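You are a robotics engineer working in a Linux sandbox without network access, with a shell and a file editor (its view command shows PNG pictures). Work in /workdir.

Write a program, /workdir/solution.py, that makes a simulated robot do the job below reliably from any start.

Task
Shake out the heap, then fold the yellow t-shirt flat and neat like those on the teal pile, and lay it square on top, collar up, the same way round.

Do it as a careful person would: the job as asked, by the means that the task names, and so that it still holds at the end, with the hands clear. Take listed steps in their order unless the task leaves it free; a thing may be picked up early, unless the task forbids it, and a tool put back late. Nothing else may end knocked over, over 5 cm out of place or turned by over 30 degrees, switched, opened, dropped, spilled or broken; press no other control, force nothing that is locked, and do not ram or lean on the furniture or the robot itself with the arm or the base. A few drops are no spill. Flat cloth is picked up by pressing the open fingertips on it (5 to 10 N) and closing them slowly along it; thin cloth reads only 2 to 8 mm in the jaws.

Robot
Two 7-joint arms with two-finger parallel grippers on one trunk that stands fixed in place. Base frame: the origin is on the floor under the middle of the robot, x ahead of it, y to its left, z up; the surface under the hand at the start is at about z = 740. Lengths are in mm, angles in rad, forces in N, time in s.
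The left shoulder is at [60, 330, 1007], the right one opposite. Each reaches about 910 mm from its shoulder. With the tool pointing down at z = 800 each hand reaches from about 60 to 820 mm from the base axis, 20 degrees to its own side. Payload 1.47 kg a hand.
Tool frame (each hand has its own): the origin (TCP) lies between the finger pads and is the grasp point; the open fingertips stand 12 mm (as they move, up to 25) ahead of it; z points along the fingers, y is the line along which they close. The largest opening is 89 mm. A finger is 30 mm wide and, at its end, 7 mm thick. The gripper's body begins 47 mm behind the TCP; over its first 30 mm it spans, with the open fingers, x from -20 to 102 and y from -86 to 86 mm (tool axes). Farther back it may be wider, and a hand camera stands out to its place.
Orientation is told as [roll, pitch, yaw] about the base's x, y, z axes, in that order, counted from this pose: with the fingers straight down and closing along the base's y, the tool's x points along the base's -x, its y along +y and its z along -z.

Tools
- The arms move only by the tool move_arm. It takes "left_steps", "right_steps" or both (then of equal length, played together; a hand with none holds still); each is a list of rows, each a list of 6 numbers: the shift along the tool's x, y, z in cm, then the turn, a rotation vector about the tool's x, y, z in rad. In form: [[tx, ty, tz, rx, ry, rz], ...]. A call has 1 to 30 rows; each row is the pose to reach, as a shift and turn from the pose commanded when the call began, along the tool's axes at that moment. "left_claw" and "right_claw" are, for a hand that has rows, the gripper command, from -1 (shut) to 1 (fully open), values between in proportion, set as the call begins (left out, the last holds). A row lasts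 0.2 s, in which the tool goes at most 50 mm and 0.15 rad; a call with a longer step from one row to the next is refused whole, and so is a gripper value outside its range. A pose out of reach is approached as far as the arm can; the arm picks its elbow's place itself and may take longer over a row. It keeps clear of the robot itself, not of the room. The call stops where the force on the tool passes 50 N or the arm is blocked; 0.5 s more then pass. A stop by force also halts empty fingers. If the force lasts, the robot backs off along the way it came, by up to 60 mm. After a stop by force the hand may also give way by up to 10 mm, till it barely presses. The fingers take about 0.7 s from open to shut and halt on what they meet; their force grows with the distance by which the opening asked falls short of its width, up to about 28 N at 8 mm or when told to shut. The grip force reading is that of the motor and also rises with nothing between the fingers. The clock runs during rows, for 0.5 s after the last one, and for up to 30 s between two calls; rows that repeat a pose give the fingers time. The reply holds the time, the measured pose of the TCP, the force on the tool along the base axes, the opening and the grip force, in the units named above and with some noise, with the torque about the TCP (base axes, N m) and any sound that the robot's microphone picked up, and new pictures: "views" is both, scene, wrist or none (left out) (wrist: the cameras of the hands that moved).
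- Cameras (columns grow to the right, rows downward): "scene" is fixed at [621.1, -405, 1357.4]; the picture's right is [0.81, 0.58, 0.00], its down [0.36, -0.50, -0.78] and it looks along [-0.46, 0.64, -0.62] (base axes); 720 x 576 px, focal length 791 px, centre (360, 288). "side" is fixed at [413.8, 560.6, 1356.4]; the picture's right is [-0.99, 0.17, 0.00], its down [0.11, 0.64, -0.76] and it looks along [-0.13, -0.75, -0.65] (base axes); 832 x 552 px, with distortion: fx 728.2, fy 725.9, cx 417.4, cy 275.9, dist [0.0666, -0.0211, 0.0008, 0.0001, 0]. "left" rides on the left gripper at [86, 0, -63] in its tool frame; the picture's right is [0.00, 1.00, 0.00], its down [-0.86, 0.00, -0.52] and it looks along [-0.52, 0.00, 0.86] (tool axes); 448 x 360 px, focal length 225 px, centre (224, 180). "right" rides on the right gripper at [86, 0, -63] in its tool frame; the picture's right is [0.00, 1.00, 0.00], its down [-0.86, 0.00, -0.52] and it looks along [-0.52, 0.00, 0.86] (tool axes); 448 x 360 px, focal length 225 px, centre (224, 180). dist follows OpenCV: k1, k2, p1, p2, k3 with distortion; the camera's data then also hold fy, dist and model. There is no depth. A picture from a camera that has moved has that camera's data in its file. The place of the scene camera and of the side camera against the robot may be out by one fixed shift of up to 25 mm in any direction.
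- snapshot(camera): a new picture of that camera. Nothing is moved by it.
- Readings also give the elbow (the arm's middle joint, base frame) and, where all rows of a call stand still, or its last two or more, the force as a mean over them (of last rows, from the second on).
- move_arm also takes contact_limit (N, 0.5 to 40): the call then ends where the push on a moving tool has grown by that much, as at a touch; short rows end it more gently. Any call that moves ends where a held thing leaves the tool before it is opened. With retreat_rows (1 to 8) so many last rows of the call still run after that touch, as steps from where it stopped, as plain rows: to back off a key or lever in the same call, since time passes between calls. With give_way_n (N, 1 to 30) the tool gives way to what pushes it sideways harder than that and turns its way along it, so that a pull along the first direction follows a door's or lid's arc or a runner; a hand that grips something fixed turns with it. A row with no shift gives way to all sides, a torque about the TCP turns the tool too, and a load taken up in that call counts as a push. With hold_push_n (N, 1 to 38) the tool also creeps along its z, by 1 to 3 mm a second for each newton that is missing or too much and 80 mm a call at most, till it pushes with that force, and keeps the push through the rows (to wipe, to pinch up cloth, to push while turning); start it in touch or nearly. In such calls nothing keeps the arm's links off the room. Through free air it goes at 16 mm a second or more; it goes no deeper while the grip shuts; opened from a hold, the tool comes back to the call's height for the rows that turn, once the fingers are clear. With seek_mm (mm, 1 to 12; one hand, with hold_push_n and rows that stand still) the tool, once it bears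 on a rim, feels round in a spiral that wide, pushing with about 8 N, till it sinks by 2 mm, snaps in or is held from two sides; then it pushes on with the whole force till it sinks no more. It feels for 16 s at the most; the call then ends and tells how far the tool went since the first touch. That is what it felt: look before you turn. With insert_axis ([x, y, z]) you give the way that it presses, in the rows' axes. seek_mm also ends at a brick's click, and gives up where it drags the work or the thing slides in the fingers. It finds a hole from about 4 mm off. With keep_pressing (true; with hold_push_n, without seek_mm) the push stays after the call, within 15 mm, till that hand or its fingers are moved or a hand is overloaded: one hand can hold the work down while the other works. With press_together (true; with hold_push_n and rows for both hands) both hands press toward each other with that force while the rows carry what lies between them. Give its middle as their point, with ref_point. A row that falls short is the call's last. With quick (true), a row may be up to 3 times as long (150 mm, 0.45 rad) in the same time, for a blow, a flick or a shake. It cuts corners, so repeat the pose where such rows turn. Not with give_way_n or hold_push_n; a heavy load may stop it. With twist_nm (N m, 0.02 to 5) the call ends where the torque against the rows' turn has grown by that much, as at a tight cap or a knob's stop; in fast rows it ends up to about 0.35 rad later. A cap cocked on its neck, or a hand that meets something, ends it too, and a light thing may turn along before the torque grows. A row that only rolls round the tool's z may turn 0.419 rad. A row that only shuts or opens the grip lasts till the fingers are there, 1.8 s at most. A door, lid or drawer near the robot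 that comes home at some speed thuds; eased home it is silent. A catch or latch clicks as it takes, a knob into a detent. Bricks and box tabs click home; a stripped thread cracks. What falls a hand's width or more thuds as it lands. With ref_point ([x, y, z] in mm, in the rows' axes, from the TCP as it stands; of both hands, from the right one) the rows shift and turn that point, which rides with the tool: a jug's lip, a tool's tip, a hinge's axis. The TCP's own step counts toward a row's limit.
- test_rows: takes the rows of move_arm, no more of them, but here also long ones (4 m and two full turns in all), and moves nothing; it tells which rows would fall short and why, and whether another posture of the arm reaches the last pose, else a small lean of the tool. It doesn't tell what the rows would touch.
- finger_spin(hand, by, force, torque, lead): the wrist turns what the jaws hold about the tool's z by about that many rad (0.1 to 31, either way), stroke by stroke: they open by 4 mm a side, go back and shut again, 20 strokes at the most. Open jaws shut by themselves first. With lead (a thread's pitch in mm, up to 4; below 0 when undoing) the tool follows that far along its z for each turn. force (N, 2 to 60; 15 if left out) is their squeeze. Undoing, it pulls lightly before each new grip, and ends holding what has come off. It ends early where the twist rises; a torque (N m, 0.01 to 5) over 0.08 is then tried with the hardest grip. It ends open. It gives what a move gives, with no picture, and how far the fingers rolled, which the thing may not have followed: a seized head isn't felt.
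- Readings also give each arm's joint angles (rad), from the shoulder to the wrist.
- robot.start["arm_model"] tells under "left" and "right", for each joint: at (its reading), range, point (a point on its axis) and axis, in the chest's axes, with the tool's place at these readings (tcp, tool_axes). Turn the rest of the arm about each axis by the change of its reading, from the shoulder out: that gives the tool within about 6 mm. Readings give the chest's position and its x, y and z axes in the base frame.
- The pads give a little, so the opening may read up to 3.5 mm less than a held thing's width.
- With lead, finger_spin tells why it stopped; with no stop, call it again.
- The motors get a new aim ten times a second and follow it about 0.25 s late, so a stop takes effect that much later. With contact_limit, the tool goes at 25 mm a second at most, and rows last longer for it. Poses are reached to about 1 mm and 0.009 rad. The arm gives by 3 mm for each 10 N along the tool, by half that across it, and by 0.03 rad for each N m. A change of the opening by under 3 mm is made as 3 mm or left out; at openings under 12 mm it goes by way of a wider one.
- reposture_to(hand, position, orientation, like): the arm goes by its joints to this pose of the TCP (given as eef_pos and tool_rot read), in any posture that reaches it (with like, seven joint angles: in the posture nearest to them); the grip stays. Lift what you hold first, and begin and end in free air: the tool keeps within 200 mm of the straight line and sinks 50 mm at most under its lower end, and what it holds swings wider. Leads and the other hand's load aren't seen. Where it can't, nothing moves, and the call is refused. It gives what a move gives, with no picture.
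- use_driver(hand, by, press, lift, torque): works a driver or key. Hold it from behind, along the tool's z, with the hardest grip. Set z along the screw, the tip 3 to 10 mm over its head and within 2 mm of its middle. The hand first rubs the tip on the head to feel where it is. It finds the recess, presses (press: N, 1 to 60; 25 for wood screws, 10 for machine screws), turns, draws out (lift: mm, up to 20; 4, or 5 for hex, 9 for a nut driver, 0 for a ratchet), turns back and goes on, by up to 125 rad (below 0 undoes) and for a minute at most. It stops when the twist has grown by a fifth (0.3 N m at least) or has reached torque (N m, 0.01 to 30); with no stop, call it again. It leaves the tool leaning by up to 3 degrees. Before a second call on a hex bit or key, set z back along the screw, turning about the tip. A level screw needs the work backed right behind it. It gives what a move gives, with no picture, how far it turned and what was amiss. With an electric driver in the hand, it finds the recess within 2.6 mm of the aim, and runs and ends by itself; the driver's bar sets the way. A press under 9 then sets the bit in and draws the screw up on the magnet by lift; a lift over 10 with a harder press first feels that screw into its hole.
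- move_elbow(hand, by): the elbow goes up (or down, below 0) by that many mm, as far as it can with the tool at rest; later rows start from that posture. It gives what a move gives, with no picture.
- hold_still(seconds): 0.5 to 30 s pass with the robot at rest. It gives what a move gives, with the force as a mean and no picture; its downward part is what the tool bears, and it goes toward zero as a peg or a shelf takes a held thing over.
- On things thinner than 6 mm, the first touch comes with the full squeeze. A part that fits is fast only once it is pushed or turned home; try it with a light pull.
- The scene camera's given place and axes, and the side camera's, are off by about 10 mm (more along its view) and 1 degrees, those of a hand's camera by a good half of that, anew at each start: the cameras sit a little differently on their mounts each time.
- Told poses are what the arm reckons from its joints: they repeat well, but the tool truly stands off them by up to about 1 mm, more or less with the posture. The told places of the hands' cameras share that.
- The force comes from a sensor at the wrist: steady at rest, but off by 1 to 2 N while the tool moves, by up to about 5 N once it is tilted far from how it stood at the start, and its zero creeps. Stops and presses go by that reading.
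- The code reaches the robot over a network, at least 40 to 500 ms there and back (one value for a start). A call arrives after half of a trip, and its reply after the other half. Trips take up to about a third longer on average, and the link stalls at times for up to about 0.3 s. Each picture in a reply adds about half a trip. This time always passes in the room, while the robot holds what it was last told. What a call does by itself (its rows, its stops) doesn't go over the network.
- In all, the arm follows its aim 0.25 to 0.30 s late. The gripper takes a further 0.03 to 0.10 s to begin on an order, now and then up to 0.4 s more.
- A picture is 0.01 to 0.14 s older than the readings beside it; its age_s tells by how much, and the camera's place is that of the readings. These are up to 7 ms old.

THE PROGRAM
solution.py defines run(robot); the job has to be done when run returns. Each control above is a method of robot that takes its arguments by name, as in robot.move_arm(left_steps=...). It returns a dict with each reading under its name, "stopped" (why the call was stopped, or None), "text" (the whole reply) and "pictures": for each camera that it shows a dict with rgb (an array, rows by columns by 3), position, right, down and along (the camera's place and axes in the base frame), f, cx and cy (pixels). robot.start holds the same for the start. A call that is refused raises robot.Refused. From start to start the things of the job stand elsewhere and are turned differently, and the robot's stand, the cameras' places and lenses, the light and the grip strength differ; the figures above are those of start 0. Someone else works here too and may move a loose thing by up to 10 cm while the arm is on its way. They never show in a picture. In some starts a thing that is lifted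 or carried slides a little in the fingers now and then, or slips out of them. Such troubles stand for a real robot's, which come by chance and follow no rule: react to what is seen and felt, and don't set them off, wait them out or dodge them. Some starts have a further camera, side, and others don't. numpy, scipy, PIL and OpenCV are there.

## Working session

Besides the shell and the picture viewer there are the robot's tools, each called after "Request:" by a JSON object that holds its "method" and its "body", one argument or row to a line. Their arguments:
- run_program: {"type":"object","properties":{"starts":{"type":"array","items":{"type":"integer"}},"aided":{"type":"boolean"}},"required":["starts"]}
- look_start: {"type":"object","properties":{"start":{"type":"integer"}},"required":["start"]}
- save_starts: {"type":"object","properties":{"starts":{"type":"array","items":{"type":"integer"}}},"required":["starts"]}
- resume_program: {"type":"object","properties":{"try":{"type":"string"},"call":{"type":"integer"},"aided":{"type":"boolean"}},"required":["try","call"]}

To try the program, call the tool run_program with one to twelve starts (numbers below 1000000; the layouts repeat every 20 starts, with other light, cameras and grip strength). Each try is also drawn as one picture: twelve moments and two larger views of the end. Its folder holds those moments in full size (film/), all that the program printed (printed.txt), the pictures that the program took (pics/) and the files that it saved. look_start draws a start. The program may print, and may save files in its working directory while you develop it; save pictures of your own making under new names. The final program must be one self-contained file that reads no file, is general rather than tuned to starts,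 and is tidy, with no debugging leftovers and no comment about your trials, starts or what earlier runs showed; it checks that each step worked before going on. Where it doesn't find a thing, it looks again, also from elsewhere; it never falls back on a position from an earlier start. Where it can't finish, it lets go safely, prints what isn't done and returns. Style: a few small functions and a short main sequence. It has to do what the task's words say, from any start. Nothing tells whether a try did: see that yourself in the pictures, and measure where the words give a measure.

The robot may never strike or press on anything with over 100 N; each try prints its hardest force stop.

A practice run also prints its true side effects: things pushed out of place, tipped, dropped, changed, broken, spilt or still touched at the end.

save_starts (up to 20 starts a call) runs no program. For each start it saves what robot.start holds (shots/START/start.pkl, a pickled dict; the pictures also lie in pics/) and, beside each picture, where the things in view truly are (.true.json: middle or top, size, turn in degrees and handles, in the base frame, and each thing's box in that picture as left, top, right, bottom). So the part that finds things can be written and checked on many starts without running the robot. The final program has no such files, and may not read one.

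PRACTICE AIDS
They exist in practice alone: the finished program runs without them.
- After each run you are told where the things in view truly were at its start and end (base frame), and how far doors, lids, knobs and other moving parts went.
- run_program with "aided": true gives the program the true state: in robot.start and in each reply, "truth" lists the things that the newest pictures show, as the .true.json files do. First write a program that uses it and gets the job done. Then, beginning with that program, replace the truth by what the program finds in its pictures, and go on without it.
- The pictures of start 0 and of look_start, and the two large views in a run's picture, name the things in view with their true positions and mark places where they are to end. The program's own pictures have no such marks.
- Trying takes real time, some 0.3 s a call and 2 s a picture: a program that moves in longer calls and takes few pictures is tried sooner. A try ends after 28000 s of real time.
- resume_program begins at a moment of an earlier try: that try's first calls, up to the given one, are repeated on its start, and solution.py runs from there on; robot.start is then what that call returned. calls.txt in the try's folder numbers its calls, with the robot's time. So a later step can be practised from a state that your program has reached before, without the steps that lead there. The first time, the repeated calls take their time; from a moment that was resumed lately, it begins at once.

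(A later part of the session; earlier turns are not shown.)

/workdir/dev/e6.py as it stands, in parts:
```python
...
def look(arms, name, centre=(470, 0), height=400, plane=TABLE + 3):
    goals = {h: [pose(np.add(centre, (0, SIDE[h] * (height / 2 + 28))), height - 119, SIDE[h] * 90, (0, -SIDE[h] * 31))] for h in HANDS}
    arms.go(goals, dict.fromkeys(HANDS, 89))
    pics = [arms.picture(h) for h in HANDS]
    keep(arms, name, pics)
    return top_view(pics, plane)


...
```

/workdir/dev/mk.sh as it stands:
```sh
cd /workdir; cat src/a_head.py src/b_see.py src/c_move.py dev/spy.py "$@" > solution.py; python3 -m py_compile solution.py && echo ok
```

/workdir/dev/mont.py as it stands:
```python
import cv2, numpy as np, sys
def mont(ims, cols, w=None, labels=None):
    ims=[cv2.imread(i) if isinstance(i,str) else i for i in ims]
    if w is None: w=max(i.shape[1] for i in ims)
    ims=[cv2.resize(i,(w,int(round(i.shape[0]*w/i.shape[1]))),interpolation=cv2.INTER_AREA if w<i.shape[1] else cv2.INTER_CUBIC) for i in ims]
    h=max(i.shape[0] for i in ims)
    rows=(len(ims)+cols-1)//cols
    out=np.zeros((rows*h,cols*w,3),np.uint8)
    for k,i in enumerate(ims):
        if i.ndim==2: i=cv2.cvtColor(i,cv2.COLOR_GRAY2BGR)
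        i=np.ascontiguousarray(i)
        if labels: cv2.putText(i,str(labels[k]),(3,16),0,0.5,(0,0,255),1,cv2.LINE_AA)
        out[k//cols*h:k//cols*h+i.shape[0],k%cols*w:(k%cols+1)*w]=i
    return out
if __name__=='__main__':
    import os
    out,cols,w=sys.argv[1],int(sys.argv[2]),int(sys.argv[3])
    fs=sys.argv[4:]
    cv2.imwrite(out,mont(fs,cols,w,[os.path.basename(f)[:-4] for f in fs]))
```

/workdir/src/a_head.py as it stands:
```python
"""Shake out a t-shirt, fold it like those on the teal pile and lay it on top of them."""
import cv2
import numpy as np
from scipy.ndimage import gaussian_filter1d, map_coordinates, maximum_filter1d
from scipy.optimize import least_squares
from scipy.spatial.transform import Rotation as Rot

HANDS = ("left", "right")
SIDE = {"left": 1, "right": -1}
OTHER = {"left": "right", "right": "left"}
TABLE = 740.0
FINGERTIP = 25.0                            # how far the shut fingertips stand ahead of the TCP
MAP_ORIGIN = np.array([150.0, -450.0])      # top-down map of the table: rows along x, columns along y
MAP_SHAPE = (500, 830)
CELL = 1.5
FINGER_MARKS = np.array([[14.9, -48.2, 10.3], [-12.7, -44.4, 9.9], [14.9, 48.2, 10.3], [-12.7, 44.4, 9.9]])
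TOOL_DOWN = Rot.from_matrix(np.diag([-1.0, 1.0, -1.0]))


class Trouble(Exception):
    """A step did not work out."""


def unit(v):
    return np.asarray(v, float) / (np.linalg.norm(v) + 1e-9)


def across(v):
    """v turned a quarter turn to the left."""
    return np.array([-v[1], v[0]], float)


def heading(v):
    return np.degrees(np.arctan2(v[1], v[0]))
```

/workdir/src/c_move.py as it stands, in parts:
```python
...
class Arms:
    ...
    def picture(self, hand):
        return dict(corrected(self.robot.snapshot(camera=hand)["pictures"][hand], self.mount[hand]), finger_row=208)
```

```bash
cd /workdir; cat >> src/c_move.py <<'E'

    def elbow_up(self, hand):
        """Bring an arm whose elbow has wandered aside back to its upright posture, far from the joints' ends."""
        if abs(self.reading[hand + "_joint angles"][2]) > 0.4:
            self.reading = self.robot.reposture_to(hand=hand, position=list(self.reading[hand + "_eef_pos"]),
                                                   orientation=list(self.reading[hand + "_tool_rot"]), like=UPRIGHT_JOINTS)
E
sed -i 's/^TOOL_DOWN = /UPRIGHT_JOINTS = [0.0, -0.2, 0.0, 2.1, 0.5, 1.3, -1.8]\nTOOL_DOWN = /' src/a_head.py
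python3 - <<'E'
s=open('dev/e6.py').read()
s=s.replace("    pics = [arms.picture(h) for h in HANDS]\n","    for h in HANDS: arms.elbow_up(h)\n    pics = [arms.picture(h) for h in HANDS]\n")
open('dev/e6.py','w').write(s)
E
sh dev/mk.sh dev/e6.py
```

```text
ok
```

Request:
{"method": "resume_program", "body": {
  "try": "004_start7",
  "call": 29,
  "aided": true
}}

```text
start 7: the program ran to its end; ended at 286 s after 108 calls; force stops 0; side effects: none; picture: runs/011_start7/film.png
truly, at the start (base frame, mm): yellow t-shirt middle [423.0, 59.0, 772.0], its own corners (two of the hem, then the upper outer ends) [[344.0, 55.0, 741.0], [416.0, 64.0, 741.0], [472.0, -39.0, 741.0], [368.0, 136.0, 741.0]], the middle of its top edge [507.0, 37.0, 745.0], 20% lying open; folded teal t-shirt middle [401.0, 538.0, 771.0], turned -81.0 degrees; folded teal t-shirt middle [412.0, 549.0, 750.0], turned -84.0 degrees
truly, at the end (base frame, mm): yellow t-shirt middle [329.0, 532.0, 784.0], its own corners (two of the hem, then the upper outer ends) [[343.0, 642.0, 756.0], [360.0, 478.0, 787.0], [347.0, 549.0, 793.0], [337.0, 542.0, 786.0]], the middle of its top edge [493.0, 541.0, 783.0], 34% lying open; folded teal t-shirt middle [401.0, 538.0, 771.0], turned -81.0 degrees; folded teal t-shirt middle [412.0, 549.0, 750.0], turned -84.0 degrees
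```

```bash
cd /workdir; cat runs/011_start7/log.txt | cut -c1-170 | tail -92; python3 dev/kv.py 011 '*' 4 480; python3 dev/mont.py view/b.jpg 6 320 runs/011_start7/p*.jpg
```

```text
#1 look t=72.8 wall=3 l:[ 470  240 1042] w88.8 F[ 0 -1  0] r:[ 469 -241 1043] w88.8 F[-1  0  0]
#2 look/elbow_up t=75.7 wall=6 l:[ 470  240 1042] w88.8 F[0 0 0] r:[ 469 -241 1043] w88.8 F[-1  0  0]
#3 look/elbow_up t=78.1 wall=8 l:[ 470  240 1042] w88.8 F[0 0 0] r:[ 469 -240 1043] w88.8 F[0 0 0]
#5 keep start own [[513, -131, 743], [499, 183, 749], [252, 225, 741], [232, -214, 741]] neck [305.0, 24.0, 742.0] open 0.67 top 767.0
#6 spread/pinch t=84.8 wall=17 l:[487 160 774] w30.5 F[0 0 0] r:[ 501 -109  774] w29.5 F[0 0 0]
#7 spread/pinch t=86.9 wall=31 l:[488 160 767] w30.5 F[-1  0  7] r:[ 502 -108  767] w30.0 F[-2 -1  8]
#8 spread/pinch t=93.2 wall=83 l:[488 159 767] w3.1 F[-2  0  8] r:[ 502 -108  767] w4.1 F[-2 -1  8]
#9 spread t=97.1 wall=112 l:[ 567   21 1214] w2.9 F[ 0 -1 -1] r:[ 328   14 1216] w3.6 F[ 0  0 -1]
#10 spread t=99.2 wall=122 l:[ 589   20 1216] w2.9 F[-2 -1  0] r:[ 303   14 1219] w3.6 F[2 0 0] 
      !stopped in row 5 (left hand): the force on the tool changed by as much as was asked; the commanded pose now lies on the row's line, as far along as the tool got
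span 288.0857325995828
#11 spread t=101.2 wall=135 l:[ 586   20 1217] w2.9 F[-1  0 -1] r:[ 306   15 1219] w3.6 F[ 2  0 -1]
#12 spread t=106.1 wall=165 l:[ 572 -195  770] w2.9 F[-2  0  0] r:[ 286 -197  770] w3.6 F[2 0 0]
#13 spread/release t=107.4 wall=174 l:[ 572 -194  772] w33.6 F[ 1 -1  2] r:[ 286 -196  770] w33.6 F[0 0 0]
#14 spread/release t=109.4 wall=182 l:[ 570 -232  839] w34.1 F[0 0 0] r:[ 287 -236  840] w33.6 F[0 0 0]
#15 look t=112.7 wall=185 l:[ 467  240 1041] w88.8 F[0 0 0] r:[ 471 -240 1041] w88.8 F[-1  0  0]
#16 look/elbow_up t=114.4 wall=187 l:[ 467  240 1040] w88.8 F[ 0  0 -1] r:[ 471 -240 1041] w88.8 F[0 0 0]
#17 look/elbow_up t=116.0 wall=189 l:[ 467  240 1041] w88.8 F[0 0 0] r:[ 471 -239 1041] w88.8 F[0 0 0]
#19 keep hem own [[279, -220, 742], [597, -224, 749], [606, 90, 741], [276, 85, 741]] neck [432.0, 198.0, 742.0] open 0.94 top 772.0
[ 440.1040719  -222.23634913] [-0.00641389  0.99997943] 53.111263 front True
#20 spread/pinch t=120.7 wall=196 l:[303 150 774] w30.5 F[0 0 0] r:[570 152 774] w29.5 F[0 0 0]
#21 spread/pinch t=122.8 wall=210 l:[305 149 767] w27.1 F[-1 -1  8] r:[571 152 769] w30.0 F[-1 -2  8]
#22 spread/pinch t=129.2 wall=263 l:[305 149 767] w2.9 F[0 0 6] r:[572 152 768] w4.3 F[ 0 -1  7]
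#23 spread t=133.1 wall=296 l:[ 450  139 1182] w2.4 F[0 0 0] r:[ 451 -106 1183] w4.1 F[0 0 0]
#24 spread t=135.2 wall=309 l:[ 450  161 1183] w2.4 F[ 0 -3  0] r:[ 450 -129 1184] w4.1 F[0 2 0] 
      !stopped in row 5 (left hand): the force on the tool changed by as much as was asked; the commanded pose now lies on the row's line, as far along as the tool got
span 283.9009729325514
#25 spread t=137.9 wall=326 l:[ 450  157 1185] w2.4 F[ 0 -2  0] r:[ 452 -127 1183] w4.1 F[0 1 0]
#28 spread t=143.5 wall=367 l:[301 158 772] w2.4 F[ 1 -2  3] r:[ 301 -128  771] w4.1 F[1 2 2]
#31 spread/release t=146.3 wall=390 l:[300 158 771] w33.6 F[ 0 -1  0] r:[ 299 -129  771] w34.1 F[0 0 0]
#34 spread/release t=148.8 wall=407 l:[260 158 841] w33.6 F[0 0 0] r:[ 259 -129  841] w34.1 F[0 0 0]
#35 look t=154.3 wall=416 l:[ 470  242 1041] w88.8 F[0 0 0] r:[ 471 -241 1042] w88.8 F[-1  1  0]
#36 look/elbow_up t=157.0 wall=419 l:[ 470  242 1042] w88.8 F[0 0 0] r:[ 471 -241 1042] w88.8 F[-1  0  0]
#38 keep flat own [[663, 190, 743], [665, -128, 744], [372, -192, 746], [369, 227, 746]] neck [249.0, 22.0, 742.0] open 0.93 top 768.0
#39 side_fold/pinch t=161.6 wall=428 l:[ 373 -178  772] w29.5 F[0 0 0] r:[ 646 -115  775] w30.5 F[0 0 0]
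#40 side_fold/pinch t=163.2 wall=436 l:[ 374 -179  767] w30.0 F[0 0 8] r:[ 647 -114  766] w30.7 F[-2  0  7]
#41 side_fold/pinch t=165.9 wall=464 l:[ 375 -178  767] w4.1 F[0 0 6] r:[ 647 -114  767] w4.1 F[0 1 6]
#42 side_fold/fold_over t=169.1 wall=489 l:[370  42 774] w4.1 F[ 0 -1  0] r:[644 -30 772] w4.1 F[0 0 2]
#43 fold_over/release t=170.6 wall=499 l:[370  42 774] w34.1 F[0 0 0] r:[644 -30 771] w34.1 F[0 0 0]
#44 fold_over/release t=172.5 wall=510 l:[370  82 844] w34.1 F[0 0 0] r:[643  10 841] w34.1 F[0 0 0]
#45 look t=175.9 wall=513 l:[ 470  240 1043] w88.8 F[0 0 0] r:[ 470 -240 1043] w88.3 F[-1  0  0]
#46 look/elbow_up t=177.5 wall=515 l:[ 470  241 1042] w88.8 F[0 0 0] r:[ 470 -240 1043] w88.3 F[-1  0  0]
#48 keep side1 own [[671, 179, 744], [661, -5, 755], [365, 71, 761], [372, 230, 741]] neck [251.0, 24.0, 743.0] open 0.73 top 775.0
#49 side_fold/pinch t=182.0 wall=523 l:[650 165 775] w29.5 F[ 0 -1  0] r:[373 221 774] w30.0 F[0 0 0]
#50 side_fold/pinch t=183.5 wall=533 l:[651 164 767] w30.0 F[-2 -1  8] r:[373 221 768] w30.5 F[-1 -1  7]
#51 side_fold/pinch t=186.1 wall=554 l:[651 164 767] w4.1 F[-1 -1  8] r:[374 221 768] w4.1 F[ 0 -1  7]
#52 side_fold/fold_over t=189.1 wall=584 l:[648  98 774] w4.1 F[0 0 2] r:[375  26 775] w4.1 F[0 1 4]
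#53 fold_over/release t=190.6 wall=600 l:[647  98 772] w34.1 F[0 0 0] r:[374  26 773] w34.1 F[0 0 1]
#54 fold_over/release t=192.6 wall=614 l:[648  59 842] w34.1 F[0 0 0] r:[375 -14 843] w34.1 F[0 0 0]
#55 look t=196.0 wall=620 l:[ 470  240 1043] w88.8 F[0 0 0] r:[ 470 -241 1042] w88.8 F[0 0 0]
#57 keep side2 own [[665, 79, 758], [664, -2, 755], [367, 45, 756], [373, 4, 760]] neck [254.0, 6.0, 743.0] open 0.55 top 771.0
strip -96.53651876912609 99.7050642883558 -9.789797653297382 427.38976271969835
#58 pinch t=202.8 wall=630 l:[666 109 778] w29.5 F[ 0 -1  0] r:[668 -52 780] w29.5 F[0 0 0]
#59 pinch t=204.3 wall=641 l:[667 109 769] w29.5 F[-1  1  7] r:[669 -51 768] w30.0 F[-1 -1  6]
#60 pinch t=206.2 wall=659 l:[666 108 769] w3.1 F[-1  0  6] r:[669 -51 768] w3.1 F[-1  0  8]
#61 fold_over t=210.9 wall=696 l:[273 107 786] w3.1 F[0 0 1] r:[274 -56 786] w3.1 F[0 0 0]
#62 fold_over/release t=212.9 wall=712 l:[273 107 786] w34.3 F[0 0 0] r:[274 -56 786] w34.1 F[0 0 0]
#63 fold_over/release t=214.8 wall=725 l:[233 107 856] w34.3 F[0 0 0] r:[234 -56 857] w34.1 F[0 0 0]
#64 look t=220.4 wall=730 l:[ 470  240 1042] w88.8 F[ 0  0 -1] r:[ 470 -240 1042] w88.8 F[0 0 0]
#65 look/elbow_up t=223.1 wall=733 l:[ 471  240 1042] w88.8 F[ 0 -1  0] r:[ 470 -241 1042] w88.8 F[0 0 0]
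#66 look/elbow_up t=225.9 wall=736 l:[ 471  240 1042] w88.8 F[ 0 -1  0] r:[ 470 -240 1042] w88.8 F[-1  1  0]
#68 keep half own [[253, 75, 752], [260, -13, 744], [365, 52, 755], [369, 6, 760]] neck [255.0, 4.0, 742.0] open 0.29 top 784.0
pack -93.78937597484902 108.45309326408031 208.72275326555456 213.91061513198576
#69 transfer/pinch t=232.6 wall=746 l:[443 101 787] w44.4 F[ 0 -1  0] r:[445 -70 784] w43.9 F[0 0 0]
#70 transfer/pinch t=234.1 wall=761 l:[444 100 774] w44.4 F[ 0 -1  4] r:[445 -67 770] w44.4 F[-1 -2  5]
#73 transfer/pinch t=236.6 wall=788 l:[444 100 776] w6.5 F[ 0 -1  7] r:[447 -66 771] w6.5 F[ 0 -1  7]
#76 transfer t=240.4 wall=829 l:[ 313  100 1035] w6.0 F[ 0 -1 -1] r:[ 314  -70 1034] w6.5 F[ 0  0 -1]
short 68
#81 transfer t=247.1 wall=884 l:[ 424  624 1025] w6.0 F[ 0 -3  0] r:[ 443  443 1008] w6.5 F[-1  3 -2]
#86 transfer t=251.7 wall=935 l:[222 591 793] w6.0 F[ 0 -1  1] r:[252 422 790] w6.5 F[0 1 0]
#89 transfer/release t=253.8 wall=958 l:[222 592 793] w43.9 F[0 0 0] r:[251 422 790] w44.4 F[0 0 0]
#92 transfer/release t=256.8 wall=983 l:[182 586 863] w43.9 F[0 0 0] r:[211 416 860] w44.4 F[-1  0  0]
#93 pile_look t=262.6 wall=990 l:[ 402  661 1020] w88.3 F[ 0  0 -1] r:[ 402 -200 1018] w44.4 F[0 0 0]
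#94 keep end own [[342, 641, 758], [359, 477, 786], [315, 545, 796], [322, 538, 787]] neck [400.0, 529.0, 783.0] open 0.3 top 811.0
on pile [-104.02164338 -194.18973216] [116.3099181   12.90132157] [ 0.50600596 -0.69470147]
#96 pinch t=269.4 wall=1002 l:[388 537 824] w43.7 F[ 0 -1  0] r:[ 401 -199 1018] w44.4 F[0 0 0]
#97 pinch t=270.9 wall=1011 l:[389 537 808] w43.9 F[-1 -1  3] r:[ 402 -199 1018] w44.4 F[0 0 0]
#99 pinch t=273.3 wall=1036 l:[389 538 808] w2.4 F[-2 -1  6] r:[ 401 -199 1018] w44.4 F[0 0 0]
#101  t=276.1 wall=1060 l:[488 552 818] w2.4 F[-1  0  0] r:[ 402 -199 1018] w44.4 F[0 0 0]
#103 release t=277.9 wall=1072 l:[488 551 818] w43.9 F[ 0 -1  0] r:[ 402 -199 1018] w44.4 F[0 0 0]
#105 release t=280.1 wall=1078 l:[527 558 889] w43.9 F[0 0 0] r:[ 402 -199 1018] w44.4 F[0 0 0]
#106 pile_look t=285.9 wall=1085 l:[ 401  660 1021] w88.8 F[0 0 0] r:[ 401 -200 1015] w44.4 F[0 0 0]
#107 keep end2 own [[343, 642, 756], [360, 478, 787], [347, 549, 793], [337, 542, 786]] neck [493.0, 541.0, 783.0] open 0.34 top 820.0
```

View /workdir/view/a.jpg

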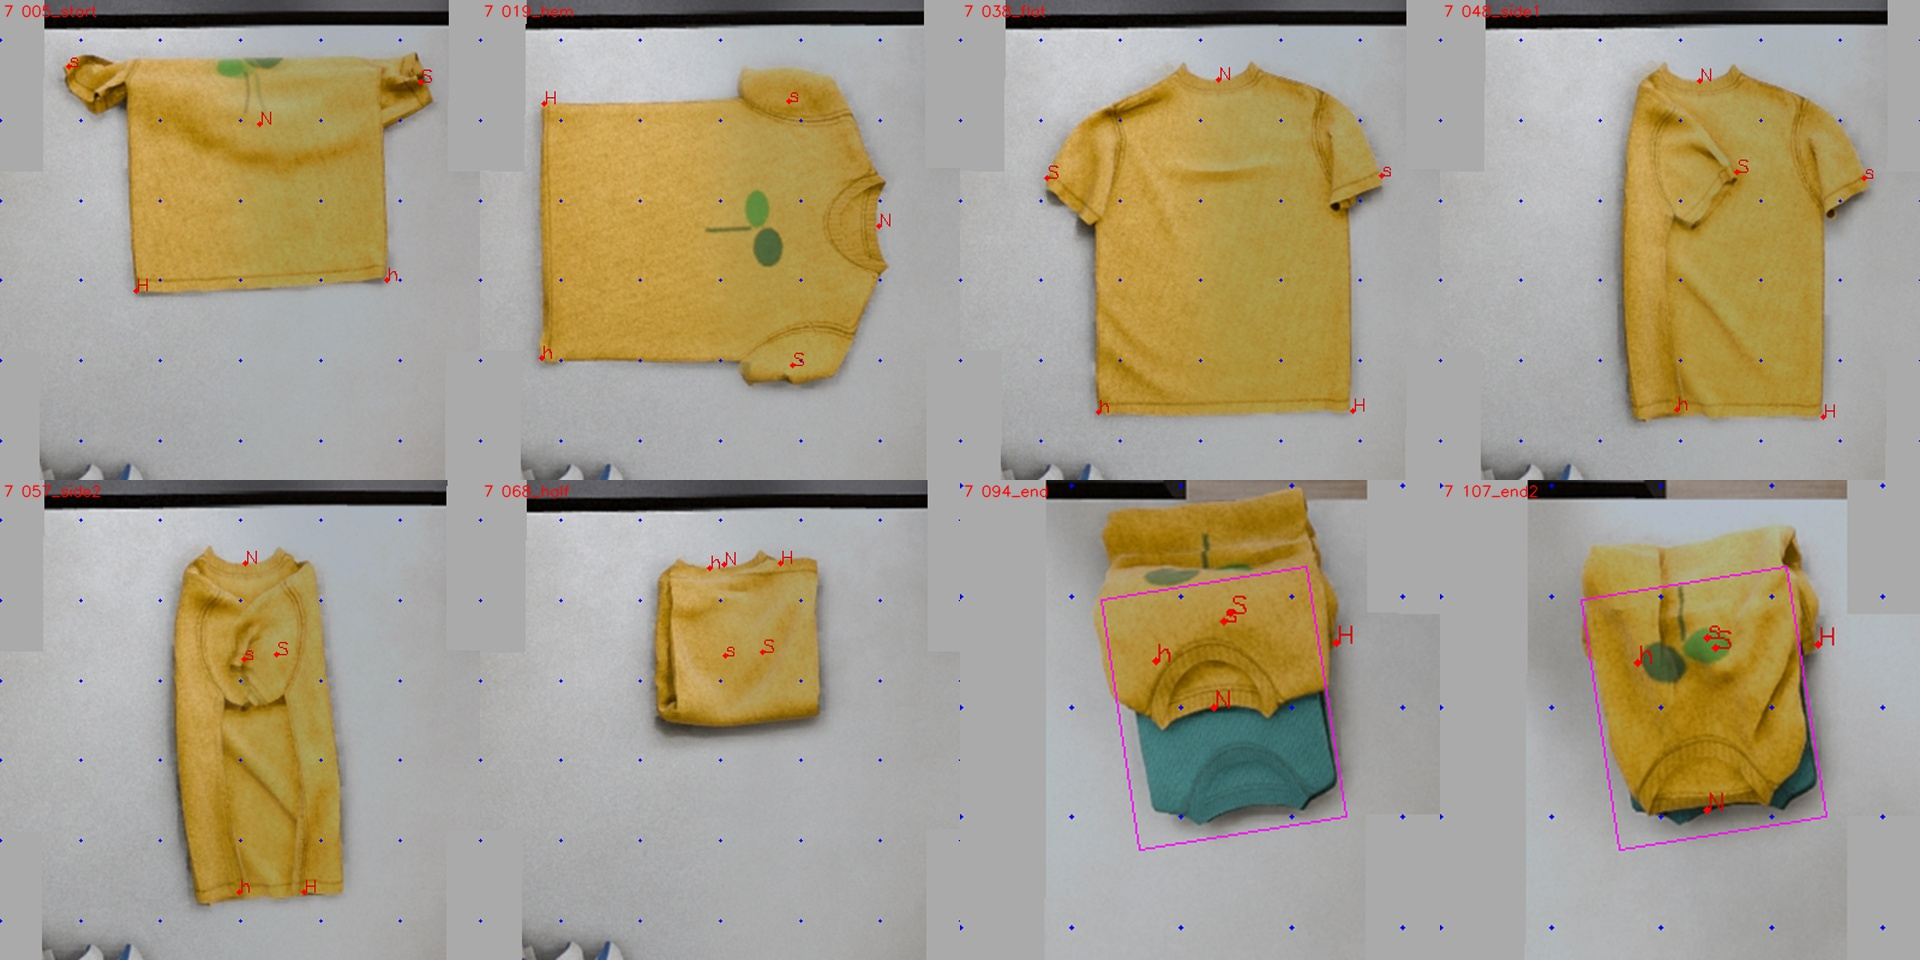

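View /workdir/view/b.jpg

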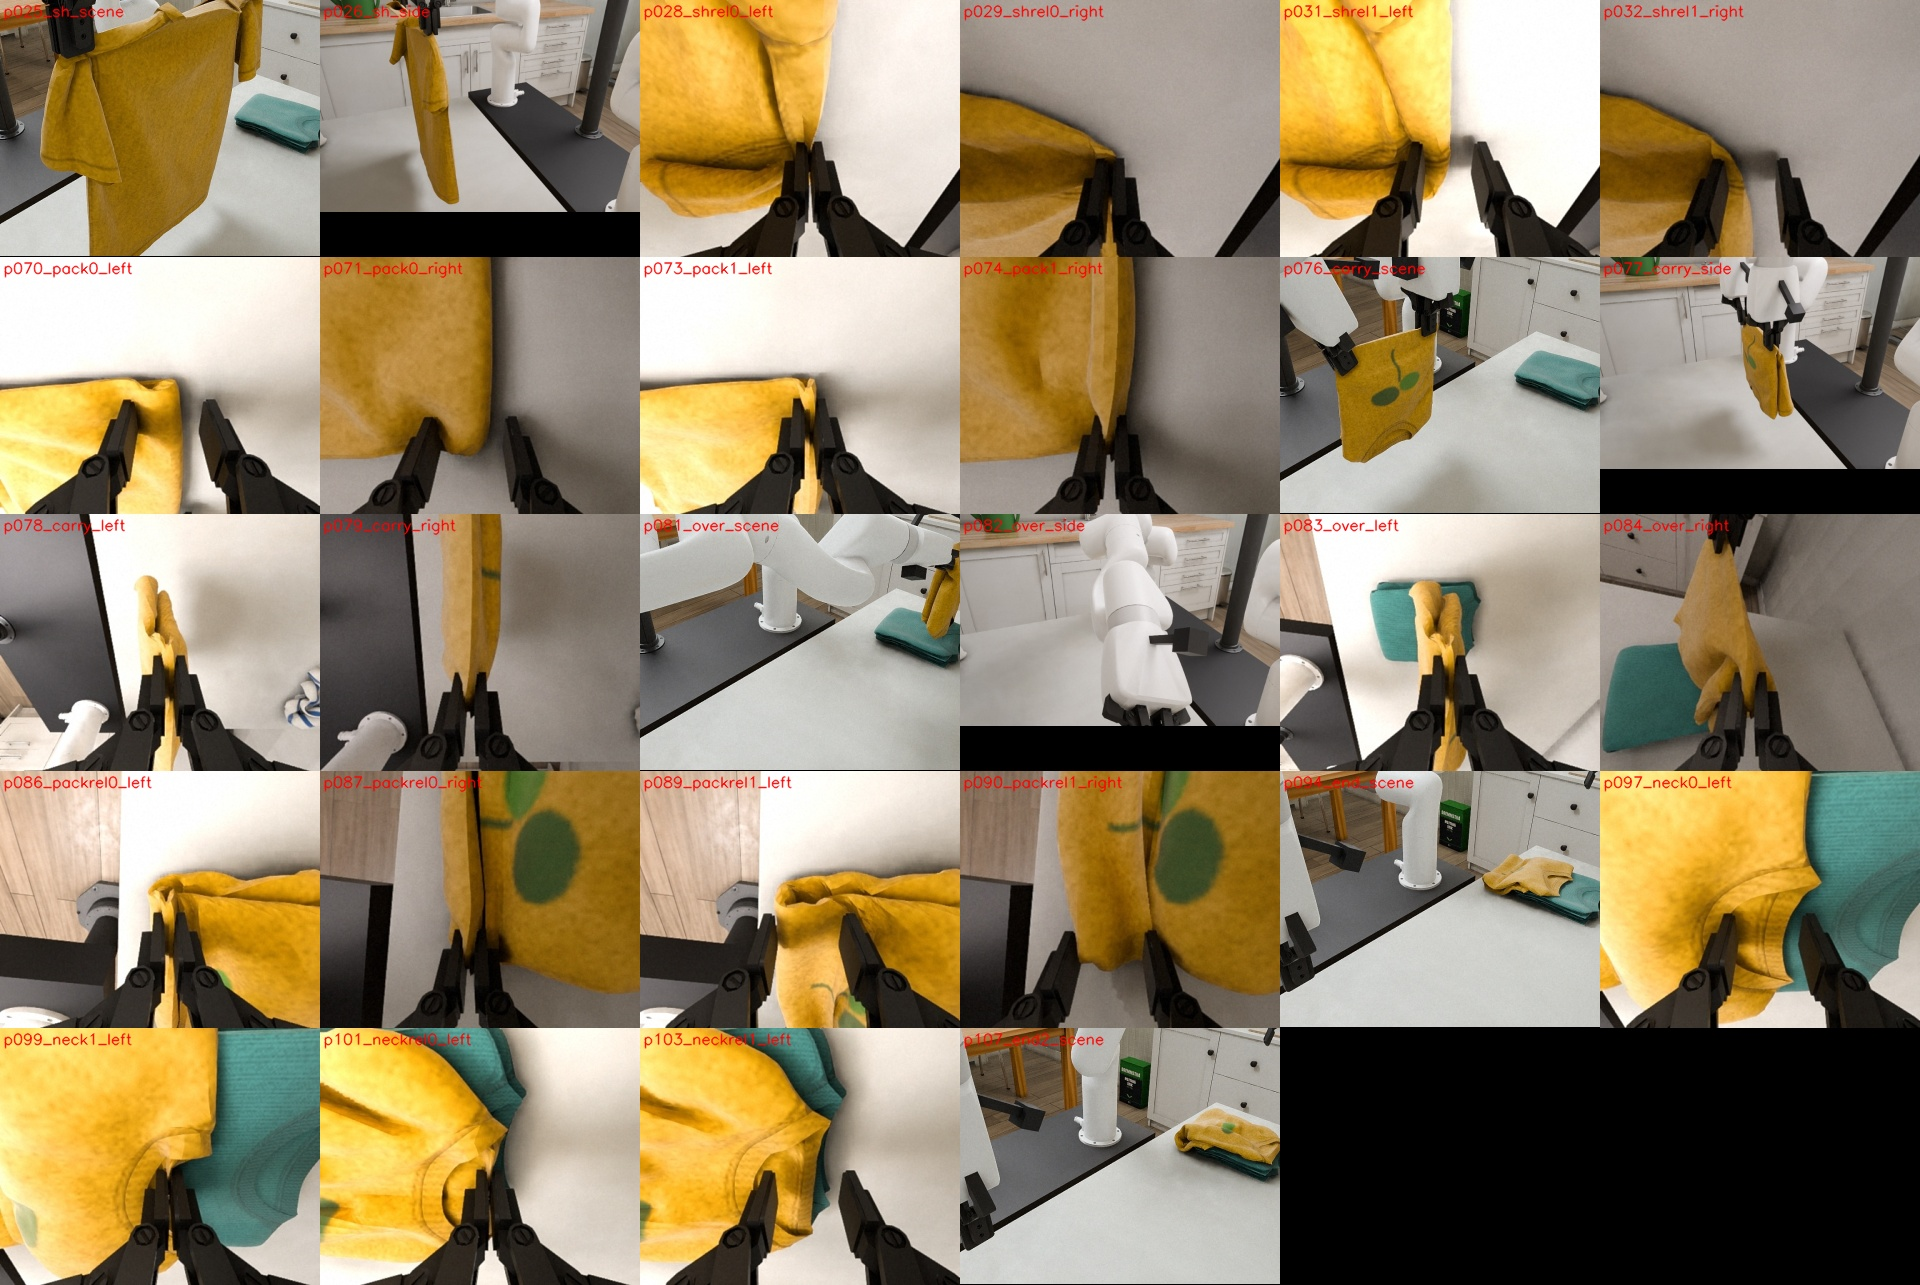

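```bash
cd /workdir; cat src/a_head.py src/b_see.py
```

```text
"""Shake out a t-shirt, fold it like those on the teal pile and lay it on top of them."""
import cv2
import numpy as np
from scipy.ndimage import gaussian_filter1d, map_coordinates, maximum_filter1d
from scipy.optimize import least_squares
from scipy.spatial.transform import Rotation as Rot

HANDS = ("left", "right")
SIDE = {"left": 1, "right": -1}
OTHER = {"left": "right", "right": "left"}
TABLE = 740.0
FINGERTIP = 25.0                            # how far the shut fingertips stand ahead of the TCP
MAP_ORIGIN = np.array([150.0, -450.0])      # top-down map of the table: rows along x, columns along y
MAP_SHAPE = (500, 830)
CELL = 1.5
FINGER_MARKS = np.array([[14.9, -48.2, 10.3], [-12.7, -44.4, 9.9], [14.9, 48.2, 10.3], [-12.7, 44.4, 9.9]])
UPRIGHT_JOINTS = [0.0, -0.2, 0.0, 2.1, 0.5, 1.3, -1.8]
TOOL_DOWN = Rot.from_matrix(np.diag([-1.0, 1.0, -1.0]))


class Trouble(Exception):
    """A step did not work out."""


def unit(v):
    return np.asarray(v, float) / (np.linalg.norm(v) + 1e-9)


def across(v):
    """v turned a quarter turn to the left."""
    return np.array([-v[1], v[0]], float)


def heading(v):
    return np.degrees(np.arctan2(v[1], v[0]))


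# ---------------------------------------------------------------- seeing

def project(pic, points):
    d = np.asarray(points, float) - pic["position"]
    depth = np.maximum(d @ pic["along"], 1e-3)
    return np.stack([pic["cx"] + pic["f"] * (d @ pic["right"]) / depth,
                     pic["cy"] + pic["f"] * (d @ pic["down"]) / depth], -1)


def corrected(pic, error):
    """The picture with its camera shifted and turned by the error of its mount."""
    axes = np.array([pic["right"], pic["down"], pic["along"]])
    right, down, along = Rot.from_rotvec(error[3:]).as_matrix().T @ axes
    return dict(pic, position=pic["position"] + error[:3] @ axes, right=right, down=down, along=along)


def finger_marks(rgb):
    """Pixels of the two front corners of each open fingertip."""
    zoom, marks = 4, []
    value = cv2.GaussianBlur(rgb.max(2).astype(np.float32), (0, 0), 0.6)
    value = cv2.resize(value, None, fx=zoom, fy=zoom, interpolation=cv2.INTER_CUBIC)
    rows, cols = value.shape
    for mirror in (1, -1):
        half = value[rows // 2:, ::mirror][:, :cols // 2]
        dark, light = np.percentile(half, (5, 65))
        mask = (half < 0.6 * dark + 0.4 * light).astype(np.uint8)
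        v, u = np.nonzero(largest(cv2.morphologyEx(mask, cv2.MORPH_OPEN, np.ones((25, 25), np.uint8))))
        for a, b in ((u[v < v.min() + 6 * zoom].mean(), v.min()), (u.max(), v[u > u.max() - zoom].mean())):
            marks.append([a + 0.5 if mirror > 0 else cols - a - 0.5, b + 0.5 + rows // 2])
    return np.array(marks) / zoom


def mount_error(pic, tool_pos, tool_rot):
    """How far a hand camera sits off its told place, judged from where it sees its own fingers."""
    seen, marks = finger_marks(pic["rgb"]), tool_pos + tool_rot.apply(FINGER_MARKS)
    noise, spread = np.array([[0.5, 0.4], [0.4, 1.2]] * 2), np.array([5, 5, 8, 0.008, 0.008, 0.008])

    def misfit(error):
        return np.r_[((project(corrected(pic, error), marks) - seen) / noise).ravel(), error / spread]
    return least_squares(misfit, np.zeros(6), x_scale=spread, loss="soft_l1").x


def largest(mask):
    count, labels, stats, _ = cv2.connectedComponentsWithStats(mask.astype(np.uint8))
    return labels == 1 + np.argmax(stats[1:, cv2.CC_STAT_AREA]) if count > 1 else np.zeros(mask.shape, bool)


def top_view(pics, height):
    """Map of the plane at this height from hand pictures, with the table's colour scaled to 1."""
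    cells = np.indices(MAP_SHAPE).transpose(1, 2, 0) * CELL + MAP_ORIGIN
    points = np.dstack([cells, np.full(MAP_SHAPE, height)])
    total, weights = np.zeros((*MAP_SHAPE, 3), np.float32), np.zeros(MAP_SHAPE, np.float32)
    for pic in pics:
        u, v = project(pic, points).astype(np.float32).transpose(2, 0, 1)
        rows, cols = pic["rgb"].shape[:2]
        image = cv2.remap(pic["rgb"].astype(np.float32), u, v, cv2.INTER_CUBIC).clip(1, 255)
        inside = (u > 1) & (u < cols - 2) & (v > 1) & (v < rows - 2)
        fingers = (v > pic["finger_row"]) & (np.abs(u - pic["cx"]) > 65)
        valid = inside & ~fingers
        grey = image[valid & (image.min(2) > 0.7 * image.max(2)) & (image.min(2) > 45)]
        if len(grey):
            distance = np.linalg.norm(points - pic["position"], axis=2)
            weight = valid * (300 / distance) ** 24
            total += image / np.median(grey, 0) * weight[..., None]
            weights += weight
    view = np.ones_like(total)
    np.divide(total, weights[..., None], out=view, where=weights[..., None] > 0)
    return view


class Shape:
    """A region of the top view: its mask, its cells and its outline (base x, y; anticlockwise, 2 mm apart)."""
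    STEP = 2.0

    def __init__(self, view, mask):
        mask = largest(cv2.morphologyEx(mask.astype(np.uint8), cv2.MORPH_OPEN, np.ones((3, 3), np.uint8)))
        if mask.sum() * CELL ** 2 < 5000:
            raise Trouble("not in view")
        ring = cv2.findContours(mask.astype(np.uint8), cv2.RETR_EXTERNAL, cv2.CHAIN_APPROX_NONE)[0][0]
        self.view = view
        self.mask = cv2.fillPoly(np.zeros(MAP_SHAPE, np.uint8), [ring], 1) > 0
        self.cells = np.argwhere(self.mask) * CELL + MAP_ORIGIN
        self.area, self.middle = len(self.cells) * CELL ** 2, self.cells.mean(0)
        ring = gaussian_filter1d(ring[:, 0, ::-1] * CELL + MAP_ORIGIN, 1.5, axis=0, mode="wrap")
        ring = ring[::1 if cv2.contourArea(ring.astype(np.float32), True) > 0 else -1]
        run = np.r_[0, np.cumsum(np.linalg.norm(np.diff(ring, axis=0), axis=1))]
        self.outline = np.stack([np.interp(np.arange(0, run[-1], self.STEP), run, c) for c in ring.T], 1)

    def sample(self, image, points):
        return map_coordinates(image, np.moveaxis((points - MAP_ORIGIN) / CELL, -1, 0), order=1, mode="nearest")

    def inward(self, point, radius=45):
        return unit(self.cells[np.linalg.norm(self.cells - point, axis=1) < radius].mean(0) - point)

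    def extreme(self, direction):
        return self.outline[np.argmax(self.outline @ unit(direction))]

    def corners(self, arm=15):
        """Indices of the outline's outward corners."""
        ahead, behind = (np.roll(self.outline, k, 0) - self.outline for k in (-arm, arm))
        turn = np.angle((ahead @ [1, 1j]) / -(behind @ [1, 1j]), deg=True)
        return np.nonzero((turn > 35) & (turn == maximum_filter1d(turn, arm, mode="wrap")))[0]

    def stitching(self):
        """For each outline point: does a thin dark line run beside the edge there, as along a hem?"""
        tangent = gaussian_filter1d(self.outline, 5, axis=0, order=1, mode="wrap")
        normal = tangent[:, ::-1] * [-1, 1] / (np.linalg.norm(tangent, axis=1, keepdims=True) + 1e-9)
        points = self.outline[:, None] + normal[:, None] * np.arange(6, 26)[:, None]
        light = np.log(self.sample(self.view[..., :2].sum(2), points))
        light = gaussian_filter1d(light, 4, axis=0, mode="wrap")
        dip = np.minimum(light[:, :-8], light[:, 8:]) - light[:, 4:-4]
        return dip.max(1) > 0.02


def find_shirt(view):
    red, green, blue = view.transpose(2, 0, 1)
    mask = (blue < 0.64 * green) & (green > 0.1)
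    mask[:int(30 / CELL)] = False
    return Shape(view, mask)


def find_hem(shirt):
    """The two corners with the longest straight stitched edge between them; the shirt lies to its left."""
    stitched, corners, count = shirt.stitching(), shirt.corners(), len(shirt.outline)
    best, best_score = None, 130
    for i in corners:
        for j in corners:
            path = np.arange(i, i + (j - i) % count + 1) % count
            a, b = shirt.outline[i], shirt.outline[j]
            length = np.linalg.norm(b - a)
            if not 235 < length < 360 or np.abs((shirt.outline[path] - a) @ across(unit(b - a))).max() > 45:
                continue
            score = stitched[path].sum() * shirt.STEP - (len(path) * shirt.STEP - length)
            if score > best_score:
                best, best_score = (a, b), score
    return best




class Frame:
    """Flat axes on a garment: across it from its middle line, and along it toward its collar."""

    def __init__(self, x, y, angle):
        self.origin, self.up = np.array([x, y]), np.array([np.cos(angle), np.sin(angle)])
        self.side = across(self.up)

    def place(self, points):
        return self.origin + np.asarray(points, float) @ [self.side, self.up]

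    def local(self, points):
        return (points - self.origin) @ np.array([self.side, self.up]).T


def mirrored_outline(half, step=8):
    """Evenly spaced points on a symmetric outline of which one half is given."""
    half = np.vstack([np.linspace(a, b, int(np.hypot(*np.subtract(b, a)) / step) + 1, endpoint=False) for a, b in zip(half, half[1:])])
    return np.vstack([half, half[::-1] * [-1, 1]])


def fit_pattern(shape, pattern):
    """The frame in which the pattern best matches the shape's outline, and how far outside it each point then lies."""
    depth = [cv2.distanceTransform(m.astype(np.uint8), cv2.DIST_L2, 5) for m in (~shape.mask, shape.mask)]
    outside = (depth[0] - depth[1]) * CELL

    def misfit(guess):
        return shape.sample(outside, Frame(*guess).place(pattern))
    middle = (pattern.min(0) + pattern.max(0)) / 2
    guesses = [[*(shape.middle - Frame(0, 0, a).place(middle)), a] for a in np.arange(0, 6.28, 0.52)]
    fits = [least_squares(misfit, g, x_scale=[1, 1, 0.004], loss="cauchy", f_scale=6, max_nfev=25) for g in guesses]
    best = min(fits, key=lambda fit: fit.cost)
    return Frame(*best.x), best.fun


def find_pile(view):
    red, green, blue = view.transpose(2, 0, 1)
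    return Shape(view, (red < 0.62 * green) & (blue > 0.7 * green) & (green > 0.08))
```

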